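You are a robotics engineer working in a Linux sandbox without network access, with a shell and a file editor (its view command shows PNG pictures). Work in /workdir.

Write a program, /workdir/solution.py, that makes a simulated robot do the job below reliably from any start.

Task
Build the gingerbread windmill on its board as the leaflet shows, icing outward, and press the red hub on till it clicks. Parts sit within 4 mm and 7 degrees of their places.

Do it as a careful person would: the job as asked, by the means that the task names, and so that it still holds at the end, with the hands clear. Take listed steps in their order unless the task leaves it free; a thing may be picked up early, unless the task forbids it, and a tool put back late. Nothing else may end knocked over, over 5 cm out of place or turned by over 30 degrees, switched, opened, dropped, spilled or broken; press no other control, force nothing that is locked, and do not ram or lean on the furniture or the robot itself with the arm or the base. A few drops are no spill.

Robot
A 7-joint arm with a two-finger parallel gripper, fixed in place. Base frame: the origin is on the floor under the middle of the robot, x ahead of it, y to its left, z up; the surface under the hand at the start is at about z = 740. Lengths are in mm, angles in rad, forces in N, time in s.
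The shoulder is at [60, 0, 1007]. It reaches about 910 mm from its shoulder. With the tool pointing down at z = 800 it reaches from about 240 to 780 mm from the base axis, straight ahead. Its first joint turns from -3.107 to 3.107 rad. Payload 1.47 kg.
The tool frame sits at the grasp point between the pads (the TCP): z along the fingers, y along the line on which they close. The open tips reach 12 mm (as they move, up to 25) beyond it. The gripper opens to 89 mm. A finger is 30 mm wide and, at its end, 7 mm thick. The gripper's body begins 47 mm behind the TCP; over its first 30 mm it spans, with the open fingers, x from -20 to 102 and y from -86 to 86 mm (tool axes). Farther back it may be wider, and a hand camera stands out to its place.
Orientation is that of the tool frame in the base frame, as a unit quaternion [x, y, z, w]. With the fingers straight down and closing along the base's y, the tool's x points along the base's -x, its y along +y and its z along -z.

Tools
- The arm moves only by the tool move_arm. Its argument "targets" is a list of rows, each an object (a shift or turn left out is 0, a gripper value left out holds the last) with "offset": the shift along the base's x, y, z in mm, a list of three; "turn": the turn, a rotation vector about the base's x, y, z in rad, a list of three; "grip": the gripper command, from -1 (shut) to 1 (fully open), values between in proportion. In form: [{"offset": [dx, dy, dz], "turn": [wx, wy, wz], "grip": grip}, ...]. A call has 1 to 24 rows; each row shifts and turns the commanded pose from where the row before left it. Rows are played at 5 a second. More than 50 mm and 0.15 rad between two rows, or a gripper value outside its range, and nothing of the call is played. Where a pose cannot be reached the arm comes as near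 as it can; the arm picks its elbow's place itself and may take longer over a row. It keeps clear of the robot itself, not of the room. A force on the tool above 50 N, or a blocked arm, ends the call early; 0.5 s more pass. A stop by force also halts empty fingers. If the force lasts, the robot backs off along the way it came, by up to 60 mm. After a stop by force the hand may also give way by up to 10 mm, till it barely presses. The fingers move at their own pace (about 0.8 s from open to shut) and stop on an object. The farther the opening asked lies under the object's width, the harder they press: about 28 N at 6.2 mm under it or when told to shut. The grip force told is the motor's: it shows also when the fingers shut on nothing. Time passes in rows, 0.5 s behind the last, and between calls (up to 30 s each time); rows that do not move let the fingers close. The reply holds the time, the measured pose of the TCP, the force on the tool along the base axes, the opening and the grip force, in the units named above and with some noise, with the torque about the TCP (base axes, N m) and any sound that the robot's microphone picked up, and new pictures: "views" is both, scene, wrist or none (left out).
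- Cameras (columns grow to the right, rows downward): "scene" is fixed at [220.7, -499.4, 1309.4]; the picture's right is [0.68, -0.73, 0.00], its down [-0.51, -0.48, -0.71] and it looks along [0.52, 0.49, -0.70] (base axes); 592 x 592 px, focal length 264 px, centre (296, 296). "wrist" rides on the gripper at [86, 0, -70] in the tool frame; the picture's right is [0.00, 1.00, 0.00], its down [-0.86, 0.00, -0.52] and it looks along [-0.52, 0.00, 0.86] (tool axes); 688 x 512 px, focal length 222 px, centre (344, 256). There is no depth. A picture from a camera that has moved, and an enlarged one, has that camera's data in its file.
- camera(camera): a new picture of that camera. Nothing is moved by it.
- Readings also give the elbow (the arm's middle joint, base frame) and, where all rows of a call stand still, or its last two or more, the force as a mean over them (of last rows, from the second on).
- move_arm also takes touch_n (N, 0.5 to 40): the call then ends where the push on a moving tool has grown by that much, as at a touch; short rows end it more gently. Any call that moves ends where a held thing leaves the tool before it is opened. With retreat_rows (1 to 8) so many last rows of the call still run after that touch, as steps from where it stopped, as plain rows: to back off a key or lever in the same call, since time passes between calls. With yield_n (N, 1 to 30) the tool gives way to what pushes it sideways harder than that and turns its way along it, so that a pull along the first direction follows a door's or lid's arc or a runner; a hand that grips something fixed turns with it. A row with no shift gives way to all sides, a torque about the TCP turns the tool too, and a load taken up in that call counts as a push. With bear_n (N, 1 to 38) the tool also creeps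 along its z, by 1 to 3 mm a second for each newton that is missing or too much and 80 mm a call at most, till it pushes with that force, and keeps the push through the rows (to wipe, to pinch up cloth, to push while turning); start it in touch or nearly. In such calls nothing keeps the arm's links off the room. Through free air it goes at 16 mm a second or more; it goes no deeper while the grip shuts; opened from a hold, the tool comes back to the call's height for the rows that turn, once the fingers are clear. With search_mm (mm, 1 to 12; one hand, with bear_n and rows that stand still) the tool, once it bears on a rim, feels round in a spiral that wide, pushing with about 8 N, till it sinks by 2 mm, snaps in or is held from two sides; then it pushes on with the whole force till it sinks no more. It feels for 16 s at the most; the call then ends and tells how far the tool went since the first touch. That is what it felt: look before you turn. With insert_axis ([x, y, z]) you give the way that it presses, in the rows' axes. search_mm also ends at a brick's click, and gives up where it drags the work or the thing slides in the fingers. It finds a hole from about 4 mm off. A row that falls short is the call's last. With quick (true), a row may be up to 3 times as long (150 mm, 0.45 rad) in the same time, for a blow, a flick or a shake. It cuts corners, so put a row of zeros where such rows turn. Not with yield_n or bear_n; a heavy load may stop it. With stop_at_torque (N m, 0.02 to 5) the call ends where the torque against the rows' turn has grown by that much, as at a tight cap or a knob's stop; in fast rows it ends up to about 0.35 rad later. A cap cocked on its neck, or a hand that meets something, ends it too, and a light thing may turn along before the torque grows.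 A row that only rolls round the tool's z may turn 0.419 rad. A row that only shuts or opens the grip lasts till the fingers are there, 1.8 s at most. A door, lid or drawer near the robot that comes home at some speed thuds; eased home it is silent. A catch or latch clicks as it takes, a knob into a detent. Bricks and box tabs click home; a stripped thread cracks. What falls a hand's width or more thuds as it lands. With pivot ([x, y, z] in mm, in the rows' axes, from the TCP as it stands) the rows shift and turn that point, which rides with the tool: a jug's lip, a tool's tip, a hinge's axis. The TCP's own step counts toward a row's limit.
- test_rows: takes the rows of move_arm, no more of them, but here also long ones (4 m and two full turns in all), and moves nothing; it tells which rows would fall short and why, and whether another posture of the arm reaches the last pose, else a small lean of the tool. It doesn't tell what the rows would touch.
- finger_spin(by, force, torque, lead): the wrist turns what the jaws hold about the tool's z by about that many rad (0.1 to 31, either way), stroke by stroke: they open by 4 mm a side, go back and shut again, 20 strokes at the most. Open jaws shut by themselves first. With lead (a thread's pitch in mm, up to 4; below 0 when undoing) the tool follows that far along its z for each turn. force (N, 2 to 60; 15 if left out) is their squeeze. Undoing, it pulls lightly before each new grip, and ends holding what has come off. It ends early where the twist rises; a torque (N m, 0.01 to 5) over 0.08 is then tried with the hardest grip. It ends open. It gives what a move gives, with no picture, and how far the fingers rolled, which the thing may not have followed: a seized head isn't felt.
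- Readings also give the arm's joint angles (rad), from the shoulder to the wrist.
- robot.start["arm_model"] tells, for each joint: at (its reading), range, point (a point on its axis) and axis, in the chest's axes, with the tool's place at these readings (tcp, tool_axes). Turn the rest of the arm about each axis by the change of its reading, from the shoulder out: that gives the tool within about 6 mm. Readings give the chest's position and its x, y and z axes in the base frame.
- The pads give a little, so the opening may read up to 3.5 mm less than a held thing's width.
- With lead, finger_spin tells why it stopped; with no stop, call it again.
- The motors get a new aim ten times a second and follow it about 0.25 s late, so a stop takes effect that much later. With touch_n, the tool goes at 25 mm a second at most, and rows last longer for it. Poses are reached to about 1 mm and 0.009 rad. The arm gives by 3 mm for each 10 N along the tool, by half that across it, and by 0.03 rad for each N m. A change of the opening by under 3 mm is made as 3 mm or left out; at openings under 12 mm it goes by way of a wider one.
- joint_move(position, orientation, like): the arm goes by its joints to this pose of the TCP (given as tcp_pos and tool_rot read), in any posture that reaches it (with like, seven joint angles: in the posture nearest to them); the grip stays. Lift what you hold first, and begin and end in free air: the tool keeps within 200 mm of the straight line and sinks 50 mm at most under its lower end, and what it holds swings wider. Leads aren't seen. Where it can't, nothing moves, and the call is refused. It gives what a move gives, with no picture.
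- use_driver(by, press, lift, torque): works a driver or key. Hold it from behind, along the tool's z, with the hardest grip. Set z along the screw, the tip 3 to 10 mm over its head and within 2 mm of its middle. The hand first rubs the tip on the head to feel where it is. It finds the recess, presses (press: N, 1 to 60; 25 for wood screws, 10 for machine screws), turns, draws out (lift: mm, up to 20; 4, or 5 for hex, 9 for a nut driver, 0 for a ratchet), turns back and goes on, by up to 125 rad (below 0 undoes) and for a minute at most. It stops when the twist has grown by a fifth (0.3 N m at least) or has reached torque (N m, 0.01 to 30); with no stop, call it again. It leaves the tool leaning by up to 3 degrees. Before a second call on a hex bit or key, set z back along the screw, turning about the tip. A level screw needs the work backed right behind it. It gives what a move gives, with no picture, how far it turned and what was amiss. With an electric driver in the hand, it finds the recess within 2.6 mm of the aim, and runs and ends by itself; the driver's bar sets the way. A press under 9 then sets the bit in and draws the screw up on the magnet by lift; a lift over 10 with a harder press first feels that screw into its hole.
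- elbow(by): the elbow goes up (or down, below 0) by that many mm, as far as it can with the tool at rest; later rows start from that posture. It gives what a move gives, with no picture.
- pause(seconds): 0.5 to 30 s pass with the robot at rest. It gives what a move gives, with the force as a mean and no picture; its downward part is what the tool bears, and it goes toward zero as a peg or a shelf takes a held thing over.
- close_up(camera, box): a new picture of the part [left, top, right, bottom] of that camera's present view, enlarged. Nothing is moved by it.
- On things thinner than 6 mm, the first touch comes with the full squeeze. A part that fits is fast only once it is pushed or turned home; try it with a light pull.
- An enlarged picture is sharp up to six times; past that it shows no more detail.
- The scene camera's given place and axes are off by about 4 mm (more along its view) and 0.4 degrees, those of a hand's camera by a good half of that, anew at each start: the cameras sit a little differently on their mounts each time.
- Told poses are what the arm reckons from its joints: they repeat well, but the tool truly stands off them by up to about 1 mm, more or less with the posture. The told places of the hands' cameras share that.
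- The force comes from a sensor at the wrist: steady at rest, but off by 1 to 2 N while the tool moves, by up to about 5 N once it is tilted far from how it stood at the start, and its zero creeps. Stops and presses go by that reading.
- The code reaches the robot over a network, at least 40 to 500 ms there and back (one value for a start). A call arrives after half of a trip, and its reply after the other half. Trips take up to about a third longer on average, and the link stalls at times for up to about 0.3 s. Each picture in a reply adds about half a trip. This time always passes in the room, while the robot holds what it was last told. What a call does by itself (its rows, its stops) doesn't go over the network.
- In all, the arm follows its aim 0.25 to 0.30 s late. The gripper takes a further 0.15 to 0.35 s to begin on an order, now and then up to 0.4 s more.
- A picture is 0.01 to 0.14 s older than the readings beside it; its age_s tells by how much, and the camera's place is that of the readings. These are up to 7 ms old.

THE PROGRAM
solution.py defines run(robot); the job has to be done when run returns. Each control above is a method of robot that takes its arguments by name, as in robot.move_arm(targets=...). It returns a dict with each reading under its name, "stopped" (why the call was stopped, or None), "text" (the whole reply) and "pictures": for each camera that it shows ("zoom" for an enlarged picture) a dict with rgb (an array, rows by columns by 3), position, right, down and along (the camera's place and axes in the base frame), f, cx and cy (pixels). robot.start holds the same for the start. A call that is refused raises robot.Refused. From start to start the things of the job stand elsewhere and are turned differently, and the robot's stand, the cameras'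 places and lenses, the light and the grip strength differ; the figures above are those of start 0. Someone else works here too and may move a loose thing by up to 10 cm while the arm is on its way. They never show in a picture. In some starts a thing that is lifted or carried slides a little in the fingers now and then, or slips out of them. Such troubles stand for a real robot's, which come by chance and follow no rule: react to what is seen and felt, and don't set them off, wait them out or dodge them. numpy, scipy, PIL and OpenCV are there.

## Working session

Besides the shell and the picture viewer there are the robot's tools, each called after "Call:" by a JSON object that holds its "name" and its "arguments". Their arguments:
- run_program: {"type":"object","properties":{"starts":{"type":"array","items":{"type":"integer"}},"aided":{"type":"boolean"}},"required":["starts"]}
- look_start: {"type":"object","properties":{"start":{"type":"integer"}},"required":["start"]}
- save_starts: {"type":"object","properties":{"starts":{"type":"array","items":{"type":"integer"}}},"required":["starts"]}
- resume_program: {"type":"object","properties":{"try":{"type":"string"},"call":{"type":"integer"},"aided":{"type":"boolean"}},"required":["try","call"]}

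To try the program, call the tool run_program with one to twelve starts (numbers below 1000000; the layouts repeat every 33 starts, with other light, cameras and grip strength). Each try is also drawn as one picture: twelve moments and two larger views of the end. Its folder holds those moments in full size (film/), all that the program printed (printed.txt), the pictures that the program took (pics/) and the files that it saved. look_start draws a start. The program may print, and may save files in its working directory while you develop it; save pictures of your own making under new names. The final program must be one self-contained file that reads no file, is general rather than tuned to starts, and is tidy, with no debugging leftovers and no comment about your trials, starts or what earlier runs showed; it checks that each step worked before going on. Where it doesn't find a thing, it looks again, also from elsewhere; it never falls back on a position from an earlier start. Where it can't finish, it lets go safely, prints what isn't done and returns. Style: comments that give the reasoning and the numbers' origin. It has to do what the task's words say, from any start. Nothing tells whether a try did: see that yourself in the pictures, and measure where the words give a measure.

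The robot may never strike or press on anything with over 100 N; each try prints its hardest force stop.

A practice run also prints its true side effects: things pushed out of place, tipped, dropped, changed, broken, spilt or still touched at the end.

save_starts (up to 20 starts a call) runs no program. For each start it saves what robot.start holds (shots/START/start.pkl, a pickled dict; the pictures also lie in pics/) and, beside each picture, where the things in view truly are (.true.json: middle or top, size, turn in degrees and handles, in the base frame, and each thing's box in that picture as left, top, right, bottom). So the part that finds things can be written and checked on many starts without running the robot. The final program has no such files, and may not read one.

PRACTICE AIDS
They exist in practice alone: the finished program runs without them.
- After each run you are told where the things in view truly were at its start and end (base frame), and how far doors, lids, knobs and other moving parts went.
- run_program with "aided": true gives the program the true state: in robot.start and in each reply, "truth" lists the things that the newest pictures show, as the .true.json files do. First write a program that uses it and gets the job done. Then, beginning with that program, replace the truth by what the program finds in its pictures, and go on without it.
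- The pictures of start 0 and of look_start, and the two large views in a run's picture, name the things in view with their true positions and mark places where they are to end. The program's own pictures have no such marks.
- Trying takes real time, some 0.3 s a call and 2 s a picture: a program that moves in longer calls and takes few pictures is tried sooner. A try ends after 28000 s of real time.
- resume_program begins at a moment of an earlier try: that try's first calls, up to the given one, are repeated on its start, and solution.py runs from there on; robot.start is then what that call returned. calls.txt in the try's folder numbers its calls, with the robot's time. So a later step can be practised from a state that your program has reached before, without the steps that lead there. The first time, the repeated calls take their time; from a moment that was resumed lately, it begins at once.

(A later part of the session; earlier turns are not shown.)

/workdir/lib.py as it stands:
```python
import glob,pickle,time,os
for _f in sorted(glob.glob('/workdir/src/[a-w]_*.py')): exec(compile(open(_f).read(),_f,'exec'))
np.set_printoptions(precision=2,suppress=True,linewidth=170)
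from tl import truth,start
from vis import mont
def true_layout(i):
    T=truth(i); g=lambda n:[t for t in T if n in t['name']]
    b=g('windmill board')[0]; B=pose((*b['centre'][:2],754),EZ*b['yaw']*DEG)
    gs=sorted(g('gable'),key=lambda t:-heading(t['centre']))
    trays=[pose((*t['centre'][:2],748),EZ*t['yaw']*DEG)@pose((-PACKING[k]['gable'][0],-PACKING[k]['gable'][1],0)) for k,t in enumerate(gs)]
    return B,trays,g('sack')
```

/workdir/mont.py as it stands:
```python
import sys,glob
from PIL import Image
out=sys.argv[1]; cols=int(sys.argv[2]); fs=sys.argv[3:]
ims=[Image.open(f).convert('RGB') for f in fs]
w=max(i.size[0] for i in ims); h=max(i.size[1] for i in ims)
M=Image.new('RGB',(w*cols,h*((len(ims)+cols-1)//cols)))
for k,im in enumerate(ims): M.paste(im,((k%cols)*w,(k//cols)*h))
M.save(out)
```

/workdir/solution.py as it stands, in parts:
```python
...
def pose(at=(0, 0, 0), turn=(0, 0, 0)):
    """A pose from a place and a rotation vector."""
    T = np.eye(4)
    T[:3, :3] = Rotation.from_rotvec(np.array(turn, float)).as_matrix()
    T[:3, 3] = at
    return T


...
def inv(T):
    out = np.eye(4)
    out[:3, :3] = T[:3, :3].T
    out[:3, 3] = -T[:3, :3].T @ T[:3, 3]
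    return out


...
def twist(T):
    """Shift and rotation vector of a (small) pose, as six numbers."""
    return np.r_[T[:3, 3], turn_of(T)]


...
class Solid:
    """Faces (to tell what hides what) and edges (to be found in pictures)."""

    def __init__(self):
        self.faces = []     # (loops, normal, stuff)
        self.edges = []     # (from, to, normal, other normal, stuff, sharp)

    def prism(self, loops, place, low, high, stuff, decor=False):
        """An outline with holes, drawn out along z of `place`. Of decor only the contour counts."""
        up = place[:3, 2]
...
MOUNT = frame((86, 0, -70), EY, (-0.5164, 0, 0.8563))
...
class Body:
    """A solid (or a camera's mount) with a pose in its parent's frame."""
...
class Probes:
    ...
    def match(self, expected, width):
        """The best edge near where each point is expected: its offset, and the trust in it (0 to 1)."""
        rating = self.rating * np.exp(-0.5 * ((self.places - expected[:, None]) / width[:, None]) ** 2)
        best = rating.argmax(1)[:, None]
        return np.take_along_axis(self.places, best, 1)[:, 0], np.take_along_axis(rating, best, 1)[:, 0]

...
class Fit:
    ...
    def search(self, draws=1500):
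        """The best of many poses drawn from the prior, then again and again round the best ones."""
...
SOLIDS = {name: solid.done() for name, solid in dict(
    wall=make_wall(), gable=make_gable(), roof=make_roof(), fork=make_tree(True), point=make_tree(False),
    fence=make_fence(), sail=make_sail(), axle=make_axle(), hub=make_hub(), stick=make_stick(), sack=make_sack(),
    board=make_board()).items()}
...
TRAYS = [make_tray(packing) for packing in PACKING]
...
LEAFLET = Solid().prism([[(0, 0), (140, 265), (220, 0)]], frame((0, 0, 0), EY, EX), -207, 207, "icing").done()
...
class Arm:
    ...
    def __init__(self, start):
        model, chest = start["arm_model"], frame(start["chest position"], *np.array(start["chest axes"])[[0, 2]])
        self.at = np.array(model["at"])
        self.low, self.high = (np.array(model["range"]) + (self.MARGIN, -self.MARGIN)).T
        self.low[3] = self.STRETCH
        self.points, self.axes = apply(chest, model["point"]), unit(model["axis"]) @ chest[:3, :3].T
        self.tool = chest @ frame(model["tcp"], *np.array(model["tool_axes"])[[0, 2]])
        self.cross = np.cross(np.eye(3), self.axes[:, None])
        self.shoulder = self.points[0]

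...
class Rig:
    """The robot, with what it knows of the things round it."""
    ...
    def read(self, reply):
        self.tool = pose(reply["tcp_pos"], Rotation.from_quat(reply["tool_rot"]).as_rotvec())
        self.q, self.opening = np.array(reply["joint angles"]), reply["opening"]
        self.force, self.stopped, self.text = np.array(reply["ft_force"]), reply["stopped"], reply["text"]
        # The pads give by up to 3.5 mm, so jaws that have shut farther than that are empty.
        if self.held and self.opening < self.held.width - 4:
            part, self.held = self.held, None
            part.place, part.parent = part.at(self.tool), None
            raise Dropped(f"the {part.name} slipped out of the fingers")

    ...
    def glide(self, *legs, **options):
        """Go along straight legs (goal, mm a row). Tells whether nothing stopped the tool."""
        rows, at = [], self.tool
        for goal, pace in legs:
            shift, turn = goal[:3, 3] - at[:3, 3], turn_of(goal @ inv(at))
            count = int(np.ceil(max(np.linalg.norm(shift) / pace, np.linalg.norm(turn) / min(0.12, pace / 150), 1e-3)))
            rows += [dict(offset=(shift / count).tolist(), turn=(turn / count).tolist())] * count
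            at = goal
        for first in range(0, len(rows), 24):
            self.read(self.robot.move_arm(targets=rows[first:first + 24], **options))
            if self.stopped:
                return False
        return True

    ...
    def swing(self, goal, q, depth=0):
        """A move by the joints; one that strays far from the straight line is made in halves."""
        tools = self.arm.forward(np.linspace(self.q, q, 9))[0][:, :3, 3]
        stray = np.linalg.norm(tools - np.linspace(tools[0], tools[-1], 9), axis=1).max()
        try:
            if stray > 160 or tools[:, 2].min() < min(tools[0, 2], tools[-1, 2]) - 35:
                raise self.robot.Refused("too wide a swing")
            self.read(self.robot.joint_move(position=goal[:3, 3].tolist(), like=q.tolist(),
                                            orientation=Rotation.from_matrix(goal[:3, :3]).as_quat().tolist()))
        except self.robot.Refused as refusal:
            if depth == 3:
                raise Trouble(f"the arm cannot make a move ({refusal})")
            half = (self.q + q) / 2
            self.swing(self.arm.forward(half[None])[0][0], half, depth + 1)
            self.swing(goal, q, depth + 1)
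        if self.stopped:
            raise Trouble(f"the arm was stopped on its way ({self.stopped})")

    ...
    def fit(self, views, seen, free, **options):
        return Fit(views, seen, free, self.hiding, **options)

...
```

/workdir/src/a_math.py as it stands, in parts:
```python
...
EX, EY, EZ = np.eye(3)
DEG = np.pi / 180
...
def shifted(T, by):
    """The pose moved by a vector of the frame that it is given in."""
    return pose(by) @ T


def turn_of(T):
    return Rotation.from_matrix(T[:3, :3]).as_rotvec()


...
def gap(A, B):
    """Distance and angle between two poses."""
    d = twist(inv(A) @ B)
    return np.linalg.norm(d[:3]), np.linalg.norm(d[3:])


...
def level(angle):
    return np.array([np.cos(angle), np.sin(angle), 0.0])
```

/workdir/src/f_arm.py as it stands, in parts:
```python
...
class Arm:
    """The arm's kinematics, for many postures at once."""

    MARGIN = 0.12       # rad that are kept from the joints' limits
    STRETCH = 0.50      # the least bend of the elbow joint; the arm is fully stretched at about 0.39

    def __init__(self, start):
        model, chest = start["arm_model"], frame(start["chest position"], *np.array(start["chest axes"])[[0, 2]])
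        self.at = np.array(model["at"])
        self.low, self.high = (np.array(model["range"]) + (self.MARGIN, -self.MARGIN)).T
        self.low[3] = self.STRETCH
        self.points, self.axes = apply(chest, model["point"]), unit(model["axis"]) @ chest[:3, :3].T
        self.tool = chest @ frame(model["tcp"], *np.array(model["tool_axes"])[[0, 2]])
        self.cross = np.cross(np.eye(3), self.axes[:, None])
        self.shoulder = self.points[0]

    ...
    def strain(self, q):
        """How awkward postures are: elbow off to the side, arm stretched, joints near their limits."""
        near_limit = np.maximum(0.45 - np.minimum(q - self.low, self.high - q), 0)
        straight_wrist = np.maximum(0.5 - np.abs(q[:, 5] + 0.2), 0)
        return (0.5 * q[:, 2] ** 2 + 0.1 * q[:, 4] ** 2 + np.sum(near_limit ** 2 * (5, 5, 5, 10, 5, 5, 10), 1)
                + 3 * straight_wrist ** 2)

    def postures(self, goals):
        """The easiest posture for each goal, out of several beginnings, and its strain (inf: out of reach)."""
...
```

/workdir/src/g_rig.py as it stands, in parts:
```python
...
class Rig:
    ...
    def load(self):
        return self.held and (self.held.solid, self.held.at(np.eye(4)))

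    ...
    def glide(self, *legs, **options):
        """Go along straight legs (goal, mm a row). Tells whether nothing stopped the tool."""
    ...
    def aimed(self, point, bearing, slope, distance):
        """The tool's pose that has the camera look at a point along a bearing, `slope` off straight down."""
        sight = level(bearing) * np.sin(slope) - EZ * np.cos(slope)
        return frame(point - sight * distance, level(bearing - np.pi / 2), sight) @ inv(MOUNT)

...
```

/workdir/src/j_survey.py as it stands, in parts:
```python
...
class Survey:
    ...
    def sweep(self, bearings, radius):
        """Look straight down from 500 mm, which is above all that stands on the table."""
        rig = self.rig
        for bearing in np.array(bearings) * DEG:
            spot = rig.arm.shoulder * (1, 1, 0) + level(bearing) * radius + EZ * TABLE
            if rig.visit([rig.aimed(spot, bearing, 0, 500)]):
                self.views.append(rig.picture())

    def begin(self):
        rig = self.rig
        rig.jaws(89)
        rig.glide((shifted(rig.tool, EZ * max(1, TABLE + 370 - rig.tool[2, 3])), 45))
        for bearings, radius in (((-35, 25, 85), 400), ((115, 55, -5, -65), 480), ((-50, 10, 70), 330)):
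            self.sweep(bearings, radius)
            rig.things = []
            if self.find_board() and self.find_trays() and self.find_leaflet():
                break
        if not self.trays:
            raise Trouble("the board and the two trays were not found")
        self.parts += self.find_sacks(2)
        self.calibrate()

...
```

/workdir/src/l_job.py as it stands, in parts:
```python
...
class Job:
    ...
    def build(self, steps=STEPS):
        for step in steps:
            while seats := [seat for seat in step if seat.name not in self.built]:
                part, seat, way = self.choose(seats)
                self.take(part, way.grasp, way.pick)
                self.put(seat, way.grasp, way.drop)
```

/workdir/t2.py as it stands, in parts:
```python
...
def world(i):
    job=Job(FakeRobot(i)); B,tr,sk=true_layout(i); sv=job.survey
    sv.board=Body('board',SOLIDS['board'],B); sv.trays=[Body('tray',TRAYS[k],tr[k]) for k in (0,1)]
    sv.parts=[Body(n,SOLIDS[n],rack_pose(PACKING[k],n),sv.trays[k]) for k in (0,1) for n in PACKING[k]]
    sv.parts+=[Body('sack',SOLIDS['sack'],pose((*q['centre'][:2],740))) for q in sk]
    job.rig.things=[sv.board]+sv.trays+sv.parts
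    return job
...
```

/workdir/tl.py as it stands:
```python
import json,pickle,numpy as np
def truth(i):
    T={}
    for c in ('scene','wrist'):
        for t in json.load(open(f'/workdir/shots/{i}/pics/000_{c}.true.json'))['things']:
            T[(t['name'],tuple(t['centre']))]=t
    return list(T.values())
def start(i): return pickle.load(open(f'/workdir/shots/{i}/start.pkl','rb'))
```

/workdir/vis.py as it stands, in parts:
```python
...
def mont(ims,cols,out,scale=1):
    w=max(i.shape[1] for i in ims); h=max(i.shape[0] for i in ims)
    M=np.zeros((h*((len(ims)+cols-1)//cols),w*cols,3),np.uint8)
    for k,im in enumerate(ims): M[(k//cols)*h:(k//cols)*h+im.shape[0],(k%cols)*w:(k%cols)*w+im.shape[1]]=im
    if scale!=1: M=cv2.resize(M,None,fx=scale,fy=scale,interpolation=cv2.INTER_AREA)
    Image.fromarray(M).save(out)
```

```bash
cd /workdir && cat > devh.py <<'EOF'

# ======== development harness (not part of the final program)
import pickle, time, base64, traceback, re, zlib
from PIL import Image
np.set_printoptions(precision=2, suppress=True, linewidth=200)
DEV = dict(n=0, fits=0, t=0, save=True)

class Spy:
    def __init__(s, robot): s.r = robot; s.start = robot.start; s.Refused = robot.Refused
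    def __getattr__(s, name):
        f = getattr(s.r, name)
        def call(**k):
            r = f(**k); DEV['n'] += 1; DEV['t'] = r.get('t', DEV['t']); DEV['last'] = r
            txt = [l for l in r['text'].split('\n') if not re.match(r'(t|tcp_pos|tool_rot|ft_force|torque|opening|finger_force|joint angles|elbow|chest \w+):', l)]
            if name in ('move_arm', 'joint_move', 'pause'):
                F = np.array(r['ft_force'])
                odd = [l for l in txt if re.search('sound|click|thud|crack|short|stop|left|slid', l, re.I)]
                if r['stopped'] or odd or np.linalg.norm(F) > 3 or DEV.get('all'):
                    print('   #%d %s F' % (DEV['n'], name), F, 'open %.1f' % r['opening'], r['stopped'], ' | '.join(odd)[:260])
            return r
        return call

def overlay(fit, vi):
    v = fit.views[vi]; im = np.clip(v.rgb, 0, 255).astype(np.uint8).copy()
    for p in fit.probes:
        if p.view is v and hasattr(p, 'trust'):
            for px, t, c in zip(p.pixels, p.trust, p.contour):
                cv2.circle(im, tuple(np.round(px * 8).astype(int)), 6, ((0, 255, 0) if c else (0, 255, 255)) if t > .15 else (255, 0, 255), -1, cv2.LINE_AA, 3)
    return im

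_fit = Rig.fit
def fit_(self, views, seen, free, **o):
    was = {b: b.place for b in free}; t = time.process_time()
    f = _fit(self, views, seen, free, **o); DEV['fits'] += 1
    d = lambda b: ' '.join('%.1f' % x for x in twist(inv(was[b]) @ b.place) * [1, 1, 1, 57.3, 57.3, 57.3])
    main = set(free) | {seen[0]}
    print('  fit%d #%d' % (DEV['fits'], DEV['n']), '; '.join('%s[%s]' % (b.name, d(b)) for b in free), '| sup', ' '.join('%s %.2f/%d' % (b.name, f.support[b], f.length[b]) for b in seen if b in main), '%.1fs' % (time.process_time() - t))
    if DEV['save'] and views: Image.fromarray(overlay(f, len(views) - 1)).save('fit%03d.jpg' % DEV['fits'], quality=88)
    return f
Rig.fit = fit_

def solid_key(s):
    for k, v in list(SOLIDS.items()) + [('tray0', TRAYS[0]), ('tray1', TRAYS[1]), ('leaflet', LEAFLET)]:
        if v is s: return k

def dump(job):
    rig = job.rig; ix = lambda b: None if b is None else rig.things.index(b)
    sv = job.survey
    return dict(n=DEV['n'], start={k: v for k, v in DEV['start'].items() if k in ('arm_model', 'chest position', 'chest axes')},
                lens=(rig.lens['f'], rig.lens['rgb'].shape), mount=rig.mount.place, white=rig.white,
                things=[(b.name, solid_key(b.solid), b.place, ix(b.parent)) for b in rig.things], board=ix(sv.board), leaflet=ix(sv.leaflet),
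                trays=[ix(b) for b in sv.trays], parts=[ix(b) for b in sv.parts], built={k: ix(b) for k, b in job.built.items()})

def restore(robot, S):
    st = dict(robot.start); st.update(S['start']); st['pictures'] = dict(wrist=dict(f=S['lens'][0], rgb=np.zeros(S['lens'][1], np.uint8)))
    robot.start = DEV['start'] = st; job = Job(robot); rig = job.rig; sv = job.survey; DEV['n'] = S['n']
    so = dict(SOLIDS, tray0=TRAYS[0], tray1=TRAYS[1], leaflet=LEAFLET)
    T = rig.things = [Body(n, so[k], p) for n, k, p, _ in S['things']]
    for b, (_, _, _, par) in zip(T, S['things']): b.parent = None if par is None else T[par]
    rig.mount.place, rig.white = S['mount'], S['white']
    sv.board, sv.leaflet = T[S['board']], None if S['leaflet'] is None else T[S['leaflet']]
    sv.trays, sv.parts, job.built = [T[i] for i in S['trays']], [T[i] for i in S['parts']], {k: T[i] for k, i in S['built'].items()}
    return job

def wrap(cls, name, say):
    f = getattr(cls, name)
    def g(self, *a, **k):
        msg = say(self, *a, **k)
        if msg: print(msg)
        return f(self, *a, **k)
    setattr(cls, name, g)

def at_choose(job, seats):
    if job.rig.held is None:
        job.rig.read(job.rig.robot.pause(seconds=0.5))
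        pickle.dump(dump(job), open('state_%d.pkl' % DEV['n'], 'wb'))
    return '== %s at call %d t %.0f' % (seats[0].name if len(seats) == 1 else seats[0].kind, DEV['n'], DEV['t'])
wrap(Job, 'choose', at_choose)
tl = lambda T: np.degrees(np.arccos(np.clip(-T[2, 2], -1, 1)))
wrap(Job, 'take', lambda j, part, g, s, *a: ' take %s g %.2f at %s depth %.0f cost %.2f tilt %.0f q %s' % (part.name, g.cost, g.pose[:3, 3], g.depth, s.cost, tl(s.berth.pose @ g.pose), s.q))
wrap(Job, 'put', lambda j, seat, g, s, *a: ' put %s cost %.2f tilt %.0f q %s' % (seat.name, s.cost, tl(s.berth.pose @ g.pose), s.q))

_run = globals().get('run')
def run(robot):
    robot = Spy(robot); DEV['start'] = robot.start
    try:
        if STATE: job = restore(robot, pickle.loads(zlib.decompress(base64.b64decode(STATE))))
        else: job = Job(robot)
        DEV['job'] = job
        script(job)
    except Exception:
        print(traceback.format_exc()[-900:])
    print('END call', DEV['n'], 't', DEV['t'])
EOF
cat > mk.py <<'EOF'
# mk.py script.py [state.pkl] : build a development solution.py
import sys,glob,base64,zlib
s=''.join(open(f).read() for f in sorted(glob.glob('/workdir/src/[a-w]_*.py')))
st=base64.b64encode(zlib.compress(open(sys.argv[2],'rb').read())).decode() if len(sys.argv)>2 else ''
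open('/workdir/solution.py','w').write(s+open('/workdir/devh.py').read()+'\nSTATE = %r\n'%st+open(sys.argv[1]).read())
EOF
cat > s1.py <<'EOF'
def script(job):
    job.survey.begin()
    print('mount', twist(inv(MOUNT) @ job.rig.mount.place) * [1, 1, 1, 57.3, 57.3, 57.3])
    job.build(STEPS[:4])
EOF
python3 mk.py s1.py && python3 -c "exec(open('solution.py').read())"
```

```text
(no output)
```

Call:
{"name": "run_program", "arguments": {"starts": [0]}}

```text
start 0: the program ran to its end; ended at 8 s after 9 calls; force stops 0; side effects: none; picture: runs/011_start0/film.png
truly, at the start (base frame, mm): iced windmill board middle [455.0, 43.0, 750.0], turned 91.0 degrees; gingerbread wall middle [473.0, 494.0, 798.0], turned -90.0 degrees; gingerbread gable middle [557.0, 508.0, 823.0], turned -90.0 degrees; gingerbread roof middle [473.0, 344.0, 785.0], turned -90.0 degrees; forked gingerbread tree middle [387.0, 519.0, 784.0], turned -90.0 degrees; pointed gingerbread tree middle [388.0, 419.0, 794.0], turned -90.0 degrees; gingerbread fence middle [388.0, 319.0, 769.0], turned -90.0 degrees; marzipan sack middle [680.0, 412.0, 759.0], turned -41.0 degrees; gingerbread wall middle [610.0, -320.0, 798.0], turned -114.0 degrees; gingerbread gable middle [546.0, -461.0, 823.0], turned -114.0 degrees; gingerbread roof middle [469.0, -426.0, 785.0], turned -114.0 degrees; forked gingerbread tree middle [530.0, -290.0, 784.0], turned -114.0 degrees; pointed gingerbread tree middle [383.0, -410.0, 794.0], turned -114.0 degrees; gingerbread fence middle [314.0, -367.0, 769.0], turned -114.0 degrees; marzipan sack middle [255.0, 220.0, 759.0], turned -117.0 degrees; gingerbread sail cross middle [558.0, 342.0, 822.0], turned -90.0 degrees
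truly, at the end (base frame, mm): iced windmill board middle [455.0, 43.0, 750.0], turned 91.0 degrees; gingerbread wall middle [473.0, 494.0, 798.0], turned -90.0 degrees; gingerbread gable middle [557.0, 508.0, 823.0], turned -90.0 degrees; gingerbread roof middle [473.0, 344.0, 785.0], turned -90.0 degrees; forked gingerbread tree middle [387.0, 519.0, 784.0], turned -90.0 degrees; pointed gingerbread tree middle [388.0, 419.0, 794.0], turned -90.0 degrees; gingerbread fence middle [388.0, 319.0, 769.0], turned -90.0 degrees; gingerbread wall middle [610.0, -320.0, 798.0], turned -114.0 degrees; gingerbread gable middle [546.0, -461.0, 823.0], turned -114.0 degrees; gingerbread roof middle [469.0, -426.0, 785.0], turned -114.0 degrees; forked gingerbread tree middle [530.0, -290.0, 784.0], turned -114.0 degrees; pointed gingerbread tree middle [383.0, -410.0, 794.0], turned -114.0 degrees; gingerbread fence middle [314.0, -367.0, 769.0], turned -114.0 degrees; marzipan sack middle [255.0, 220.0, 759.0], turned -117.0 degrees; gingerbread sail cross middle [558.0, 342.0, 822.0], turned -90.0 degrees; liquorice axle middle [440.0, -205.0, 766.0], turned -114.0 degrees
us)
    ~~~~~~~~~~^^^^^^^^^^^^^^^^^^
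  File "solution.py", line 1250, in sweep
    if rig.visit([rig.aimed(spot, bearing, 0, 500)]):
       ~~~~~~~~~^^^^^^^^^^^^^^^^^^^^^^^^^^^^^^^^^^^^
  File "solution.py", line 937, in visit
    self.travel(tools[k], q[k])
    ~~~~~~~~~~~^^^^^^^^^^^^^^^^
  File "solution.py", line 908, in travel
    self.swing(end, b)
    ~~~~~~~~~~^^^^^^^^
  File "solution.py", line 926, in swing
    self.swing(goal, q, depth + 1)
    ~~~~~~~~~~^^^^^^^^^^^^^^^^^^^^
  File "solution.py", line 926, in swing
    self.swing(goal, q, depth + 1)
    ~~~~~~~~~~^^^^^^^^^^^^^^^^^^^^
  File "solution.py", line 926, in swing
    self.swing(goal, q, depth + 1)
    ~~~~~~~~~~^^^^^^^^^^^^^^^^^^^^
  File "solution.py", line 923, in swing
    raise Trouble(f"the arm cannot make a move ({refusal})")
<run_path>.Trouble: the arm cannot make a move (it found no way there; nothing moved)

END call 5 t 7.7
```

```bash
cd /workdir && cat runs/011_start0/calls.txt; python3 - <<'EOF'
from t2 import *
job=world(0); rig=job.rig
print(rig.q, rig.arm.low, rig.arm.high)
for r in (400,430):
  for b in (-35,25,85):
    T=rig.aimed(rig.arm.shoulder*(1,1,0)+level(b*DEG)*r+EZ*740,b*DEG,0,500); print(T[:3,3],T[:3,2],*rig.arm.postures(T[None]))
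EOF
```

```text
1 0.9 s move_arm
2 1.8 s move_arm
3 4.4 s joint_move
4 6.2 s joint_move
5 7.7 s joint_move
[ 1.   -0.5  -0.39  2.17 -0.19  1.44 -2.46] [-2.93 -1.9  -2.93  0.5  -2.93 -1.54 -2.93] [2.93 1.94 2.93 3.04 2.93 2.99 2.93]
[ 356.85 -207.9  1135.64] [ 0.42 -0.3  -0.86] [[-0.61 -0.81 -0.    2.43 -0.    0.98  0.  ]] [0.]
[ 388.44  153.23 1135.64] [ 0.47  0.22 -0.86] [[ 0.44 -0.81 -0.    2.43 -0.    0.98  0.  ]] [0.]
[  91.49  361.15 1135.64] [ 0.05  0.51 -0.86] [[ 1.48 -0.81 -0.    2.43 -0.    0.98  0.  ]] [0.]
[ 381.42 -225.11 1135.64] [ 0.42 -0.3  -0.86] [[-0.61 -0.7  -0.    2.37 -0.    0.93  0.  ]] [0.]
[ 415.63  165.9  1135.64] [ 0.47  0.22 -0.86] [[ 0.44 -0.7  -0.    2.37 -0.    0.93  0.  ]] [0.]
[  94.11  391.04 1135.64] [ 0.05  0.51 -0.86] [[ 1.48 -0.7  -0.    2.37 -0.    0.93  0.  ]] [0.]
```

View /workdir/runs/011_start0/film.png

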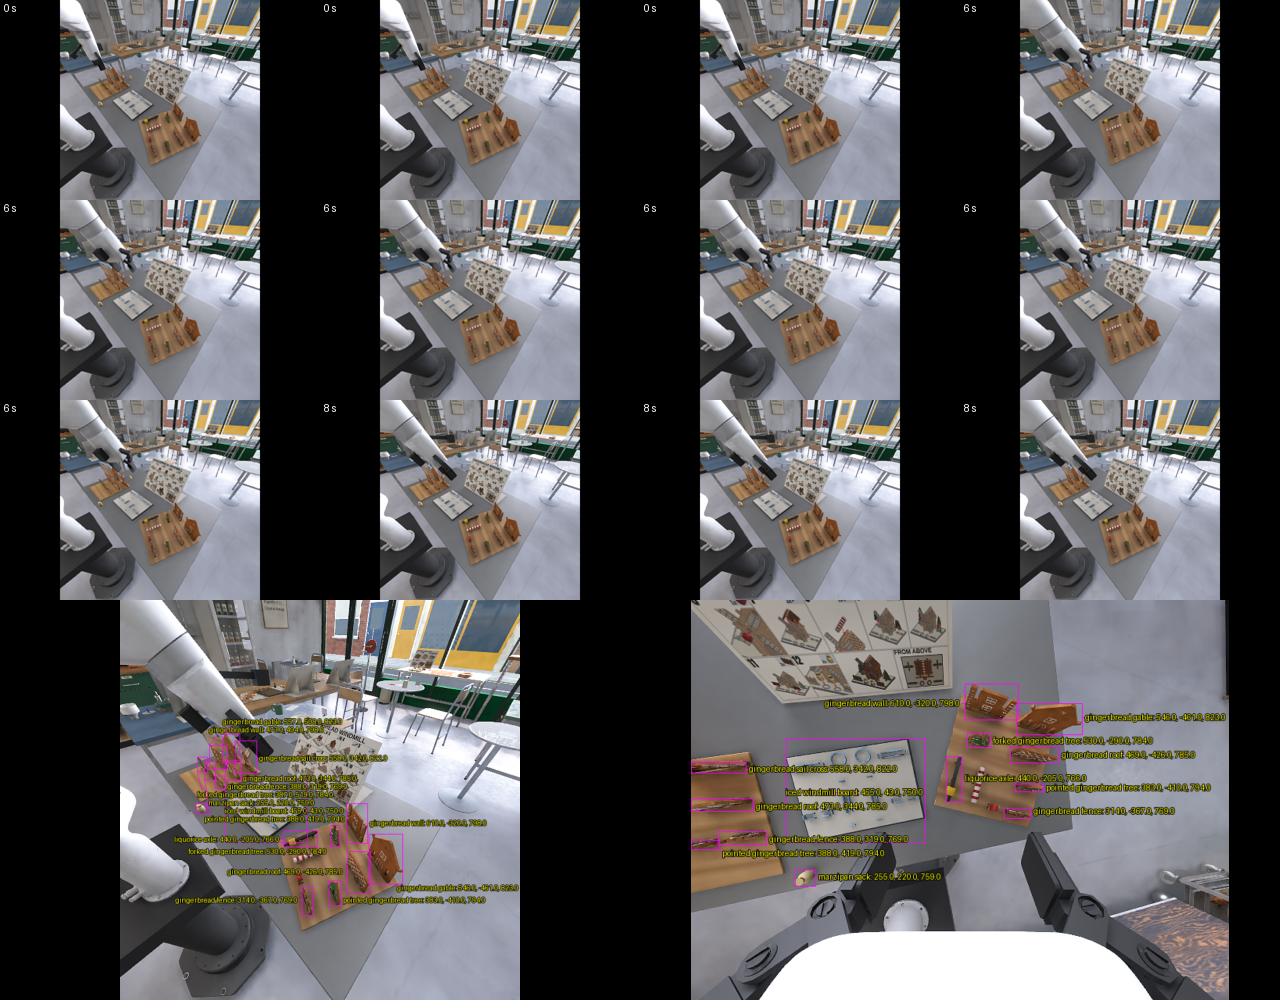

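```bash
cd /workdir && cat > s2.py <<'EOF'
def script(job):
    rig = job.rig; robot = rig.robot
    rig.glide((shifted(rig.tool, EZ * 40), 45))
    def jm(T, q):
        try:
            rig.read(robot.joint_move(position=T[:3, 3].tolist(), orientation=Rotation.from_matrix(T[:3, :3]).as_quat().tolist(), **({} if q is None else dict(like=q.tolist()))))
            return 'ok %s %s' % (rig.q, gap(rig.tool, T)[0].round(1))
        except robot.Refused as e: return str(e)
    for b, r, h in ((-35, 440, 500), (-35, 420, 500), (-35, 400, 500), (-35, 380, 500), (0, 400, 500), (0, 360, 500), (25, 400, 500), (25, 330, 500), (85, 400, 500), (85, 330, 500), (-35, 400, 440), (-35, 330, 440),(-65, 400, 500),(-65, 480, 500)):
        T = rig.aimed(rig.arm.shoulder * (1, 1, 0) + level(b * DEG) * r + EZ * 740, b * DEG, 0, h); q = rig.arm.postures(T[None])[0][0]
        res = jm(T, q); print(b, r, h, q, res)
        if not res.startswith('ok'):
            print('    free posture:', jm(T, None))
            print('    rows:', robot.test_rows(targets=[dict(offset=(T[:3, 3] - rig.tool[:3, 3]).tolist(), turn=turn_of(T @ inv(rig.tool)).tolist())])['text'][:300])
EOF
python3 mk.py s2.py
```

```text
(no output)
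```

Call:
{"name": "run_program", "arguments": {"starts": [0]}}

```text
start 0: the program ran to its end; ended at 27 s after 27 calls; force stops 0; side effects: none; picture: runs/012_start0/film.png
truly, at the start (base frame, mm): iced windmill board middle [455.0, 43.0, 750.0], turned 91.0 degrees; gingerbread wall middle [473.0, 494.0, 798.0], turned -90.0 degrees; gingerbread gable middle [557.0, 508.0, 823.0], turned -90.0 degrees; gingerbread roof middle [473.0, 344.0, 785.0], turned -90.0 degrees; forked gingerbread tree middle [387.0, 519.0, 784.0], turned -90.0 degrees; pointed gingerbread tree middle [388.0, 419.0, 794.0], turned -90.0 degrees; gingerbread fence middle [388.0, 319.0, 769.0], turned -90.0 degrees; marzipan sack middle [680.0, 412.0, 759.0], turned -41.0 degrees; gingerbread wall middle [610.0, -320.0, 798.0], turned -114.0 degrees; gingerbread gable middle [546.0, -461.0, 823.0], turned -114.0 degrees; gingerbread roof middle [469.0, -426.0, 785.0], turned -114.0 degrees; forked gingerbread tree middle [530.0, -290.0, 784.0], turned -114.0 degrees; pointed gingerbread tree middle [383.0, -410.0, 794.0], turned -114.0 degrees; gingerbread fence middle [314.0, -367.0, 769.0], turned -114.0 degrees; marzipan sack middle [255.0, 220.0, 759.0], turned -117.0 degrees; gingerbread sail cross middle [558.0, 342.0, 822.0], turned -90.0 degrees
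truly, at the end (base frame, mm): iced windmill board middle [455.0, 43.0, 750.0], turned 91.0 degrees; marzipan sack middle [680.0, 412.0, 759.0], turned -41.0 degrees; gingerbread wall middle [610.0, -320.0, 798.0], turned -114.0 degrees; gingerbread gable middle [546.0, -461.0, 823.0], turned -114.0 degrees; gingerbread roof middle [469.0, -426.0, 785.0], turned -114.0 degrees; forked gingerbread tree middle [530.0, -290.0, 784.0], turned -114.0 degrees; pointed gingerbread tree middle [383.0, -410.0, 794.0], turned -114.0 degrees; gingerbread fence middle [314.0, -367.0, 769.0], turned -114.0 degrees; gingerbread sail cross middle [558.0, 342.0, 822.0], turned -90.0 degrees; liquorice axle middle [440.0, -205.0, 766.0], turned -114.0 degrees; striped ridge stick middle [413.0, -269.0, 760.0], turned -114.0 degrees; red hub sweet middle [343.0, -303.0, 764.0], turned -114.0 degrees
-35 440 500 [-0.61 -0.66 -0.    2.35 -0.    0.91  0.  ] ok [-0.59 -0.66 -0.02  2.35 -0.01  0.92  0.01] 0.6
-35 420 500 [-0.61 -0.74 -0.    2.39 -0.    0.94  0.  ] it found no way there; nothing moved
    free posture: ok [-0.21 -0.77 -0.27  2.38 -0.32  0.99  0.26] 0.2
    rows: every row is in reach
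-35 400 500 [-0.61 -0.81 -0.    2.43 -0.    0.98  0.  ] it found no way there; nothing moved
    free posture: ok [-0.26 -0.84 -0.23  2.42 -0.29  1.01  0.24] 0.8
    rows: every row is in reach
-35 380 500 [-0.61 -0.88 -0.    2.46 -0.    1.02  0.  ] it found no way there; nothing moved
    free posture: ok [-0.27 -0.91 -0.21  2.46 -0.29  1.06  0.24] 0.7
    rows: every row is in reach
0 400 500 [ 0.   -0.81 -0.    2.43 -0.    0.98  0.  ] ok [-0.   -0.81 -0.    2.43  0.    0.98  0.  ] 1.0
0 360 500 [ 0.   -0.96 -0.    2.49 -0.    1.06  0.  ] ok [-0.   -0.96  0.    2.5   0.    1.06  0.01] 0.7
25 400 500 [ 0.44 -0.81 -0.    2.43 -0.    0.98  0.  ] ok [ 0.43 -0.81  0.01  2.42  0.01  0.98 -0.  ] 1.0
25 330 500 [ 0.44 -1.07 -0.    2.53 -0.    1.14  0.  ] ok [ 0.42 -1.07  0.01  2.53  0.01  1.14 -0.01] 0.2
85 400 500 [ 1.48 -0.81 -0.    2.43 -0.    0.98  0.  ] ok [ 1.45 -0.81  0.03  2.43  0.03  0.98 -0.02] 0.9
85 330 500 [ 1.48 -1.07 -0.    2.53 -0.    1.14  0.  ] ok [ 1.44 -1.07  0.02  2.54  0.04  1.13 -0.03] 0.3
-35 400 440 [-0.61 -0.83 -0.    2.61 -0.    0.82  0.  ] it found no way there; nothing moved
    free posture: ok [ 0.44 -1.16 -0.65  2.53 -0.94  1.24  0.74] 0.8
    rows: every row is in reach
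-35 330 440 [-0.61 -1.14 -0.    2.73 -0.    1.01  0.  ] it found no way there; nothing moved
    free posture: ok [ 0.24 -1.32 -0.43  2.67 -0.76  1.31  0.67] 0.5
    rows: every row is in reach
-65 400 500 [-1.13 -0.81 -0.    2.43 -0.    0.98  0.  ] it found no way there; nothing moved
    free posture: ok [-0.09 -1.07 -0.56  2.36 -0.81  1.32  0.67] 0.7
    rows: every row is in reach
-65 480 500 [-1.13 -0.52 -0.    2.26 -0.    0.86  0.  ] ok [-1.13 -0.52 -0.    2.25 -0.    0.87  0.  ] 0.9
END call 21 t 27.4
```

```bash
cd /workdir && cat runs/012_start0/printed.txt | cut -c1-330
```

```text
-35 440 500 [-0.61 -0.66 -0.    2.35 -0.    0.91  0.  ] ok [-0.59 -0.66 -0.02  2.35 -0.01  0.92  0.01] 0.6
-35 420 500 [-0.61 -0.74 -0.    2.39 -0.    0.94  0.  ] it found no way there; nothing moved
    free posture: ok [-0.21 -0.77 -0.27  2.38 -0.32  0.99  0.26] 0.2
    rows: every row is in reach
-35 400 500 [-0.61 -0.81 -0.    2.43 -0.    0.98  0.  ] it found no way there; nothing moved
    free posture: ok [-0.26 -0.84 -0.23  2.42 -0.29  1.01  0.24] 0.8
    rows: every row is in reach
-35 380 500 [-0.61 -0.88 -0.    2.46 -0.    1.02  0.  ] it found no way there; nothing moved
    free posture: ok [-0.27 -0.91 -0.21  2.46 -0.29  1.06  0.24] 0.7
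    rows: every row is in reach
0 400 500 [ 0.   -0.81 -0.    2.43 -0.    0.98  0.  ] ok [-0.   -0.81 -0.    2.43  0.    0.98  0.  ] 1.0
0 360 500 [ 0.   -0.96 -0.    2.49 -0.    1.06  0.  ] ok [-0.   -0.96  0.    2.5   0.    1.06  0.01] 0.7
25 400 500 [ 0.44 -0.81 -0.    2.43 -0.    0.98  0.  ] ok [ 0.43 -0.81  0.01  2.42  0.01  0.98 -0.  ] 1.0
25 330 500 [ 0.44 -1.07 -0.    2.53 -0.    1.14  0.  ] ok [ 0.42 -1.07  0.01  2.53  0.01  1.14 -0.01] 0.2
85 400 500 [ 1.48 -0.81 -0.    2.43 -0.    0.98  0.  ] ok [ 1.45 -0.81  0.03  2.43  0.03  0.98 -0.02] 0.9
85 330 500 [ 1.48 -1.07 -0.    2.53 -0.    1.14  0.  ] ok [ 1.44 -1.07  0.02  2.54  0.04  1.13 -0.03] 0.3
-35 400 440 [-0.61 -0.83 -0.    2.61 -0.    0.82  0.  ] it found no way there; nothing moved
    free posture: ok [ 0.44 -1.16 -0.65  2.53 -0.94  1.24  0.74] 0.8
    rows: every row is in reach
-35 330 440 [-0.61 -1.14 -0.    2.73 -0.    1.01  0.  ] it found no way there; nothing moved
    free posture: ok [ 0.24 -1.32 -0.43  2.67 -0.76  1.31  0.67] 0.5
    rows: every row is in reach
-65 400 500 [-1.13 -0.81 -0.    2.43 -0.    0.98  0.  ] it found no way there; nothing moved
    free posture: ok [-0.09 -1.07 -0.56  2.36 -0.81  1.32  0.67] 0.7
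    rows: every row is in reach
-65 480 500 [-1.13 -0.52 -0.    2.26 -0.    0.86  0.  ] ok [-1.13 -0.52 -0.    2.25 -0.    0.87  0.  ] 0.9
END call 21 t 27.4
```

```bash
cd /workdir && python3 - <<'EOF'
s=open('src/f_arm.py').read()
s=s.replace('''        self.low[3] = self.STRETCH
''','''        self.low[[1, 3]] = self.LEAN_BACK, self.STRETCH
''').replace('''at about 0.39
''','''at about 0.39
    LEAN_BACK = -0.60   # the upper arm leans back no farther: no camera shows what stands behind the robot
''')
s=s.replace("np.sum(near_limit ** 2 * (5, 5, 5, 10, 5, 5, 10), 1)","np.sum(near_limit ** 2 * (5, 1, 5, 10, 5, 5, 10), 1)")
open('src/f_arm.py','w').write(s)
s=open('src/j_survey.py').read()
s=s.replace('''"""Look straight down from 500 mm''','''"""Look down from 500 mm''').replace("[rig.aimed(spot, bearing, 0, 500)]","[rig.aimed(spot, bearing, -slope * DEG, 500) for slope in (6, 12, 18, 24)]")
s=s.replace("((-50, 10, 70), 330)","((-50, 10, 70), 300)")
open('src/j_survey.py','w').write(s)
EOF
python3 - <<'EOF'
import sys; sys.path.insert(0,'/workdir')
from t2 import *
job=world(0); rig=job.rig
for r in (300,400,480):
  for sl in (6,12,18,24):
    b=25;T=rig.aimed(rig.arm.shoulder*(1,1,0)+level(b*DEG)*r+EZ*740,b*DEG,-sl*DEG,500); print(r,sl,T[:3,3],*rig.arm.postures(T[None]))
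EOF
python3 mk.py s1.py
```

```text
300 6 [ 335.48  128.53 1137.4 ] [[0. 0. 0. 0. 0. 0. 0.]] [inf]
300 12 [ 373.1   146.07 1134.79] [[0. 0. 0. 0. 0. 0. 0.]] [inf]
300 18 [ 410.28  163.41 1127.87] [[ 0.44 -0.48 -0.    2.1  -0.    1.29  0.  ]] [0.11]
300 24 [ 446.59  180.34 1116.69] [[ 0.44 -0.27 -0.    1.92 -0.    1.36  0.  ]] [0.01]
400 6 [ 426.11  170.79 1137.4 ] [[ 0.44 -0.58 -0.    2.24 -0.    1.05  0.  ]] [0.19]
400 12 [ 463.74  188.34 1134.79] [[ 0.44 -0.36 -0.    2.03 -0.    1.14  0.  ]] [0.05]
400 18 [ 500.91  205.67 1127.87] [[ 0.44 -0.15 -0.    1.81 -0.    1.25  0.  ]] [0.]
400 24 [ 537.22  222.6  1116.69] [[ 0.44  0.08 -0.    1.55  0.    1.39  0.  ]] [0.]
480 6 [ 498.61  204.6  1137.4 ] [[ 0.44 -0.31 -0.    2.03 -0.    0.99  0.  ]] [0.03]
480 12 [ 536.24  222.15 1134.79] [[ 0.44 -0.1  -0.    1.78 -0.    1.13  0.  ]] [0.]
480 18 [ 573.41  239.48 1127.87] [[ 0.44  0.13 -0.    1.49  0.    1.29  0.  ]] [0.]
480 24 [ 609.73  256.41 1116.69] [[ 0.44  0.4  -0.    1.11  0.    1.5   0.  ]] [0.]
```

Call:
{"name": "run_program", "arguments": {"starts": [0]}}

```text
start 0: the program ran to its end; ended at 80 s after 37 calls; force stops 0; side effects: gm wall0 is still touched; picture: runs/013_start0/film.png
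truly, at the start (base frame, mm): iced windmill board middle [455.0, 43.0, 750.0], turned 91.0 degrees; gingerbread wall middle [473.0, 494.0, 798.0], turned -90.0 degrees; gingerbread gable middle [557.0, 508.0, 823.0], turned -90.0 degrees; gingerbread roof middle [473.0, 344.0, 785.0], turned -90.0 degrees; forked gingerbread tree middle [387.0, 519.0, 784.0], turned -90.0 degrees; pointed gingerbread tree middle [388.0, 419.0, 794.0], turned -90.0 degrees; gingerbread fence middle [388.0, 319.0, 769.0], turned -90.0 degrees; marzipan sack middle [680.0, 412.0, 759.0], turned -41.0 degrees; gingerbread wall middle [610.0, -320.0, 798.0], turned -114.0 degrees; gingerbread gable middle [546.0, -461.0, 823.0], turned -114.0 degrees; gingerbread roof middle [469.0, -426.0, 785.0], turned -114.0 degrees; forked gingerbread tree middle [530.0, -290.0, 784.0], turned -114.0 degrees; pointed gingerbread tree middle [383.0, -410.0, 794.0], turned -114.0 degrees; gingerbread fence middle [314.0, -367.0, 769.0], turned -114.0 degrees; marzipan sack middle [255.0, 220.0, 759.0], turned -117.0 degrees; gingerbread sail cross middle [558.0, 342.0, 822.0], turned -90.0 degrees
truly, at the end (base frame, mm): iced windmill board middle [455.0, 43.0, 750.0], turned 91.0 degrees; gingerbread wall middle [427.0, 76.0, 810.0], turned -179.0 degrees; gingerbread gable middle [557.0, 508.0, 823.0], turned -90.0 degrees; gingerbread roof middle [473.0, 344.0, 785.0], turned -90.0 degrees; forked gingerbread tree middle [387.0, 519.0, 784.0], turned -90.0 degrees; pointed gingerbread tree middle [388.0, 419.0, 794.0], turned -90.0 degrees; gingerbread fence middle [388.0, 319.0, 769.0], turned -90.0 degrees; marzipan sack middle [680.0, 412.0, 759.0], turned -41.0 degrees; gingerbread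 wall middle [610.0, -320.0, 798.0], turned -114.0 degrees; gingerbread gable middle [546.0, -461.0, 823.0], turned -114.0 degrees; gingerbread roof middle [469.0, -426.0, 785.0], turned -114.0 degrees; forked gingerbread tree middle [530.0, -290.0, 784.0], turned -114.0 degrees; pointed gingerbread tree middle [383.0, -410.0, 794.0], turned -114.0 degrees; gingerbread fence middle [314.0, -367.0, 769.0], turned -114.0 degrees; marzipan sack middle [255.0, 220.0, 759.0], turned -117.0 degrees; gingerbread sail cross middle [558.0, 342.0, 822.0], turned -90.0 degrees
  fit1 #8 board[1.5 1.8 -0.5 -0.0 0.0 0.9] | sup board 0.75/8018 0.4s
  fit2 #8 tray[-4.3 4.3 -0.8 0.0 0.0 0.2] | sup tray 0.75/5988 2.1s
  fit3 #8 tray[-2.3 -3.6 -0.1 0.0 0.0 0.9] | sup tray 0.68/4548 1.9s
  fit4 #8 leaflet[-4.9 11.2 -1.0 0.0 -0.0 -0.9] | sup leaflet 0.79/1678 0.4s
  fit5 #19 board[-0.3 -2.0 0.1 -0.0 -0.0 -0.1]; wrist camera[1.4 -1.5 -3.4 -0.0 -0.1 0.1] | sup board 0.74/13110 1.0s
  fit6 #19 tray[-1.3 1.8 1.3 -0.0 0.0 -0.2] | sup tray 0.75/6062 2.2s
  fit7 #19 tray[1.0 1.7 1.1 0.0 -0.0 -0.1] | sup tray 0.64/5051 2.0s
mount [ 1.4  -1.46 -3.38 -0.04 -0.11  0.11]
== wall at call 20 t 50
 take wall g 0.00 at [ 0.  0. 93.] depth 32 cost 0.00 tilt 0 q [ 0.87  0.72 -0.    1.38  0.    1.04 -0.7 ]
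  fit8 #25 wall[0.0 0.3 -0.7 -0.4 -0.1 0.0] | sup wall 0.79/459 0.1s
 put right wall cost 0.00 tilt 0 q [ 0.21 -0.12 -0.    2.56 -0.    0.7   0.19]
  fit9 #34 hold[-1.0 0.0 1.5 0.1 -0.6 0.1]; board[-0.4 0.5 -0.1 0.0 0.0 -0.0] | sup wall 0.70/284 board 0.78/3659 0.3s
   #37 move_arm F [-0.7  0.1  0.6] open 6.7 stopped in row 8: the force on the tool changed by as much as was asked; the commanded pose now lies on the row's line, as far along as the tool got stopped in row 8: the force on the tool changed by as much as was asked; the commanded pose now lies on the row's line, as far along as the tool got
Traceback (most recent call last):
  File "solution.py", line 1622, in run
    script(job)
    ~~~~~~^^^^^
  File "solution.py", line 1631, in script
    job.build(STEPS[:4])
    ~~~~~~~~~^^^^^^^^^^^
  File "solution.py", line 1532, in build
    self.put(seat, way.grasp, way.drop)
    ~~~~~~~~^^^^^^^^^^^^^^^^^^^^^^^^^^^
  File "solution.py", line 1602, in g
    return f(self, *a, **k)
  File "solution.py", line 1519, in put
    raise Trouble(f"the {seat.name} stops {left:.0f} mm short of its seat")
<run_path>.Trouble: the right wall stops 5 mm short of its seat

END call 37 t 79.5
```

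```bash
cd /workdir && python3 mont.py v/a.png 2 runs/013_start0/fit008.jpg runs/013_start0/fit009.jpg; cat runs/013_start0/calls.txt | tail -18 | tr '\n' ';'
```

```text
20 50.1 s pause;21 52.4 s move_arm;22 54.0 s move_arm;23 58.6 s joint_move;24 59.9 s move_arm;25 60.1 s close_up;26 61.4 s move_arm;27 64.3 s move_arm;28 65.5 s move_arm;29 67.1 s move_arm;30 69.4 s move_arm;31 71.3 s move_arm;32 73.2 s joint_move;33 74.4 s move_arm;34 74.5 s camera;35 76.0 s move_arm;36 77.3 s move_arm;37 79.5 s move_arm;
```

View /workdir/v/a.png

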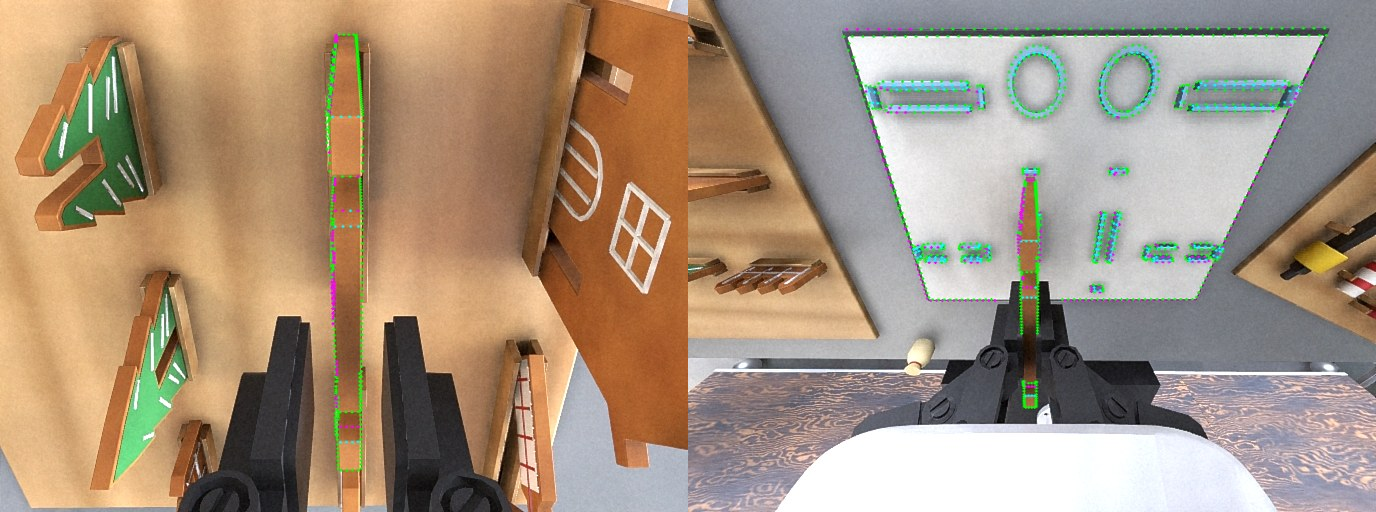

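```bash
cd /workdir && python3 - <<'EOF'
from lib import *
c=pickle.load(open('cal0.pkl','rb')); print(twist(inv(MOUNT)@c[0])*[1,1,1,57,57,57] if not isinstance(c,dict) else c)
from PIL import Image
a=np.array(Image.open('runs/013_start0/fit009.jpg'))[160:420,290:400]; b=np.array(Image.open(glob.glob('runs/013_start0/pics/034*png')[0]).convert('RGB'))[160:420,290:400]
mont([cv2.resize(x,None,fx=3.5,fy=3.5,interpolation=cv2.INTER_CUBIC) for x in (a,b)],2,'v/a.png')
EOF
```

```text
[ 0.73 -1.34 -4.13 -0.03  0.02 -0.07]Traceback (most recent call last):
  File "<stdin>", line 4, in <module>
IndexError: list index out of range
```

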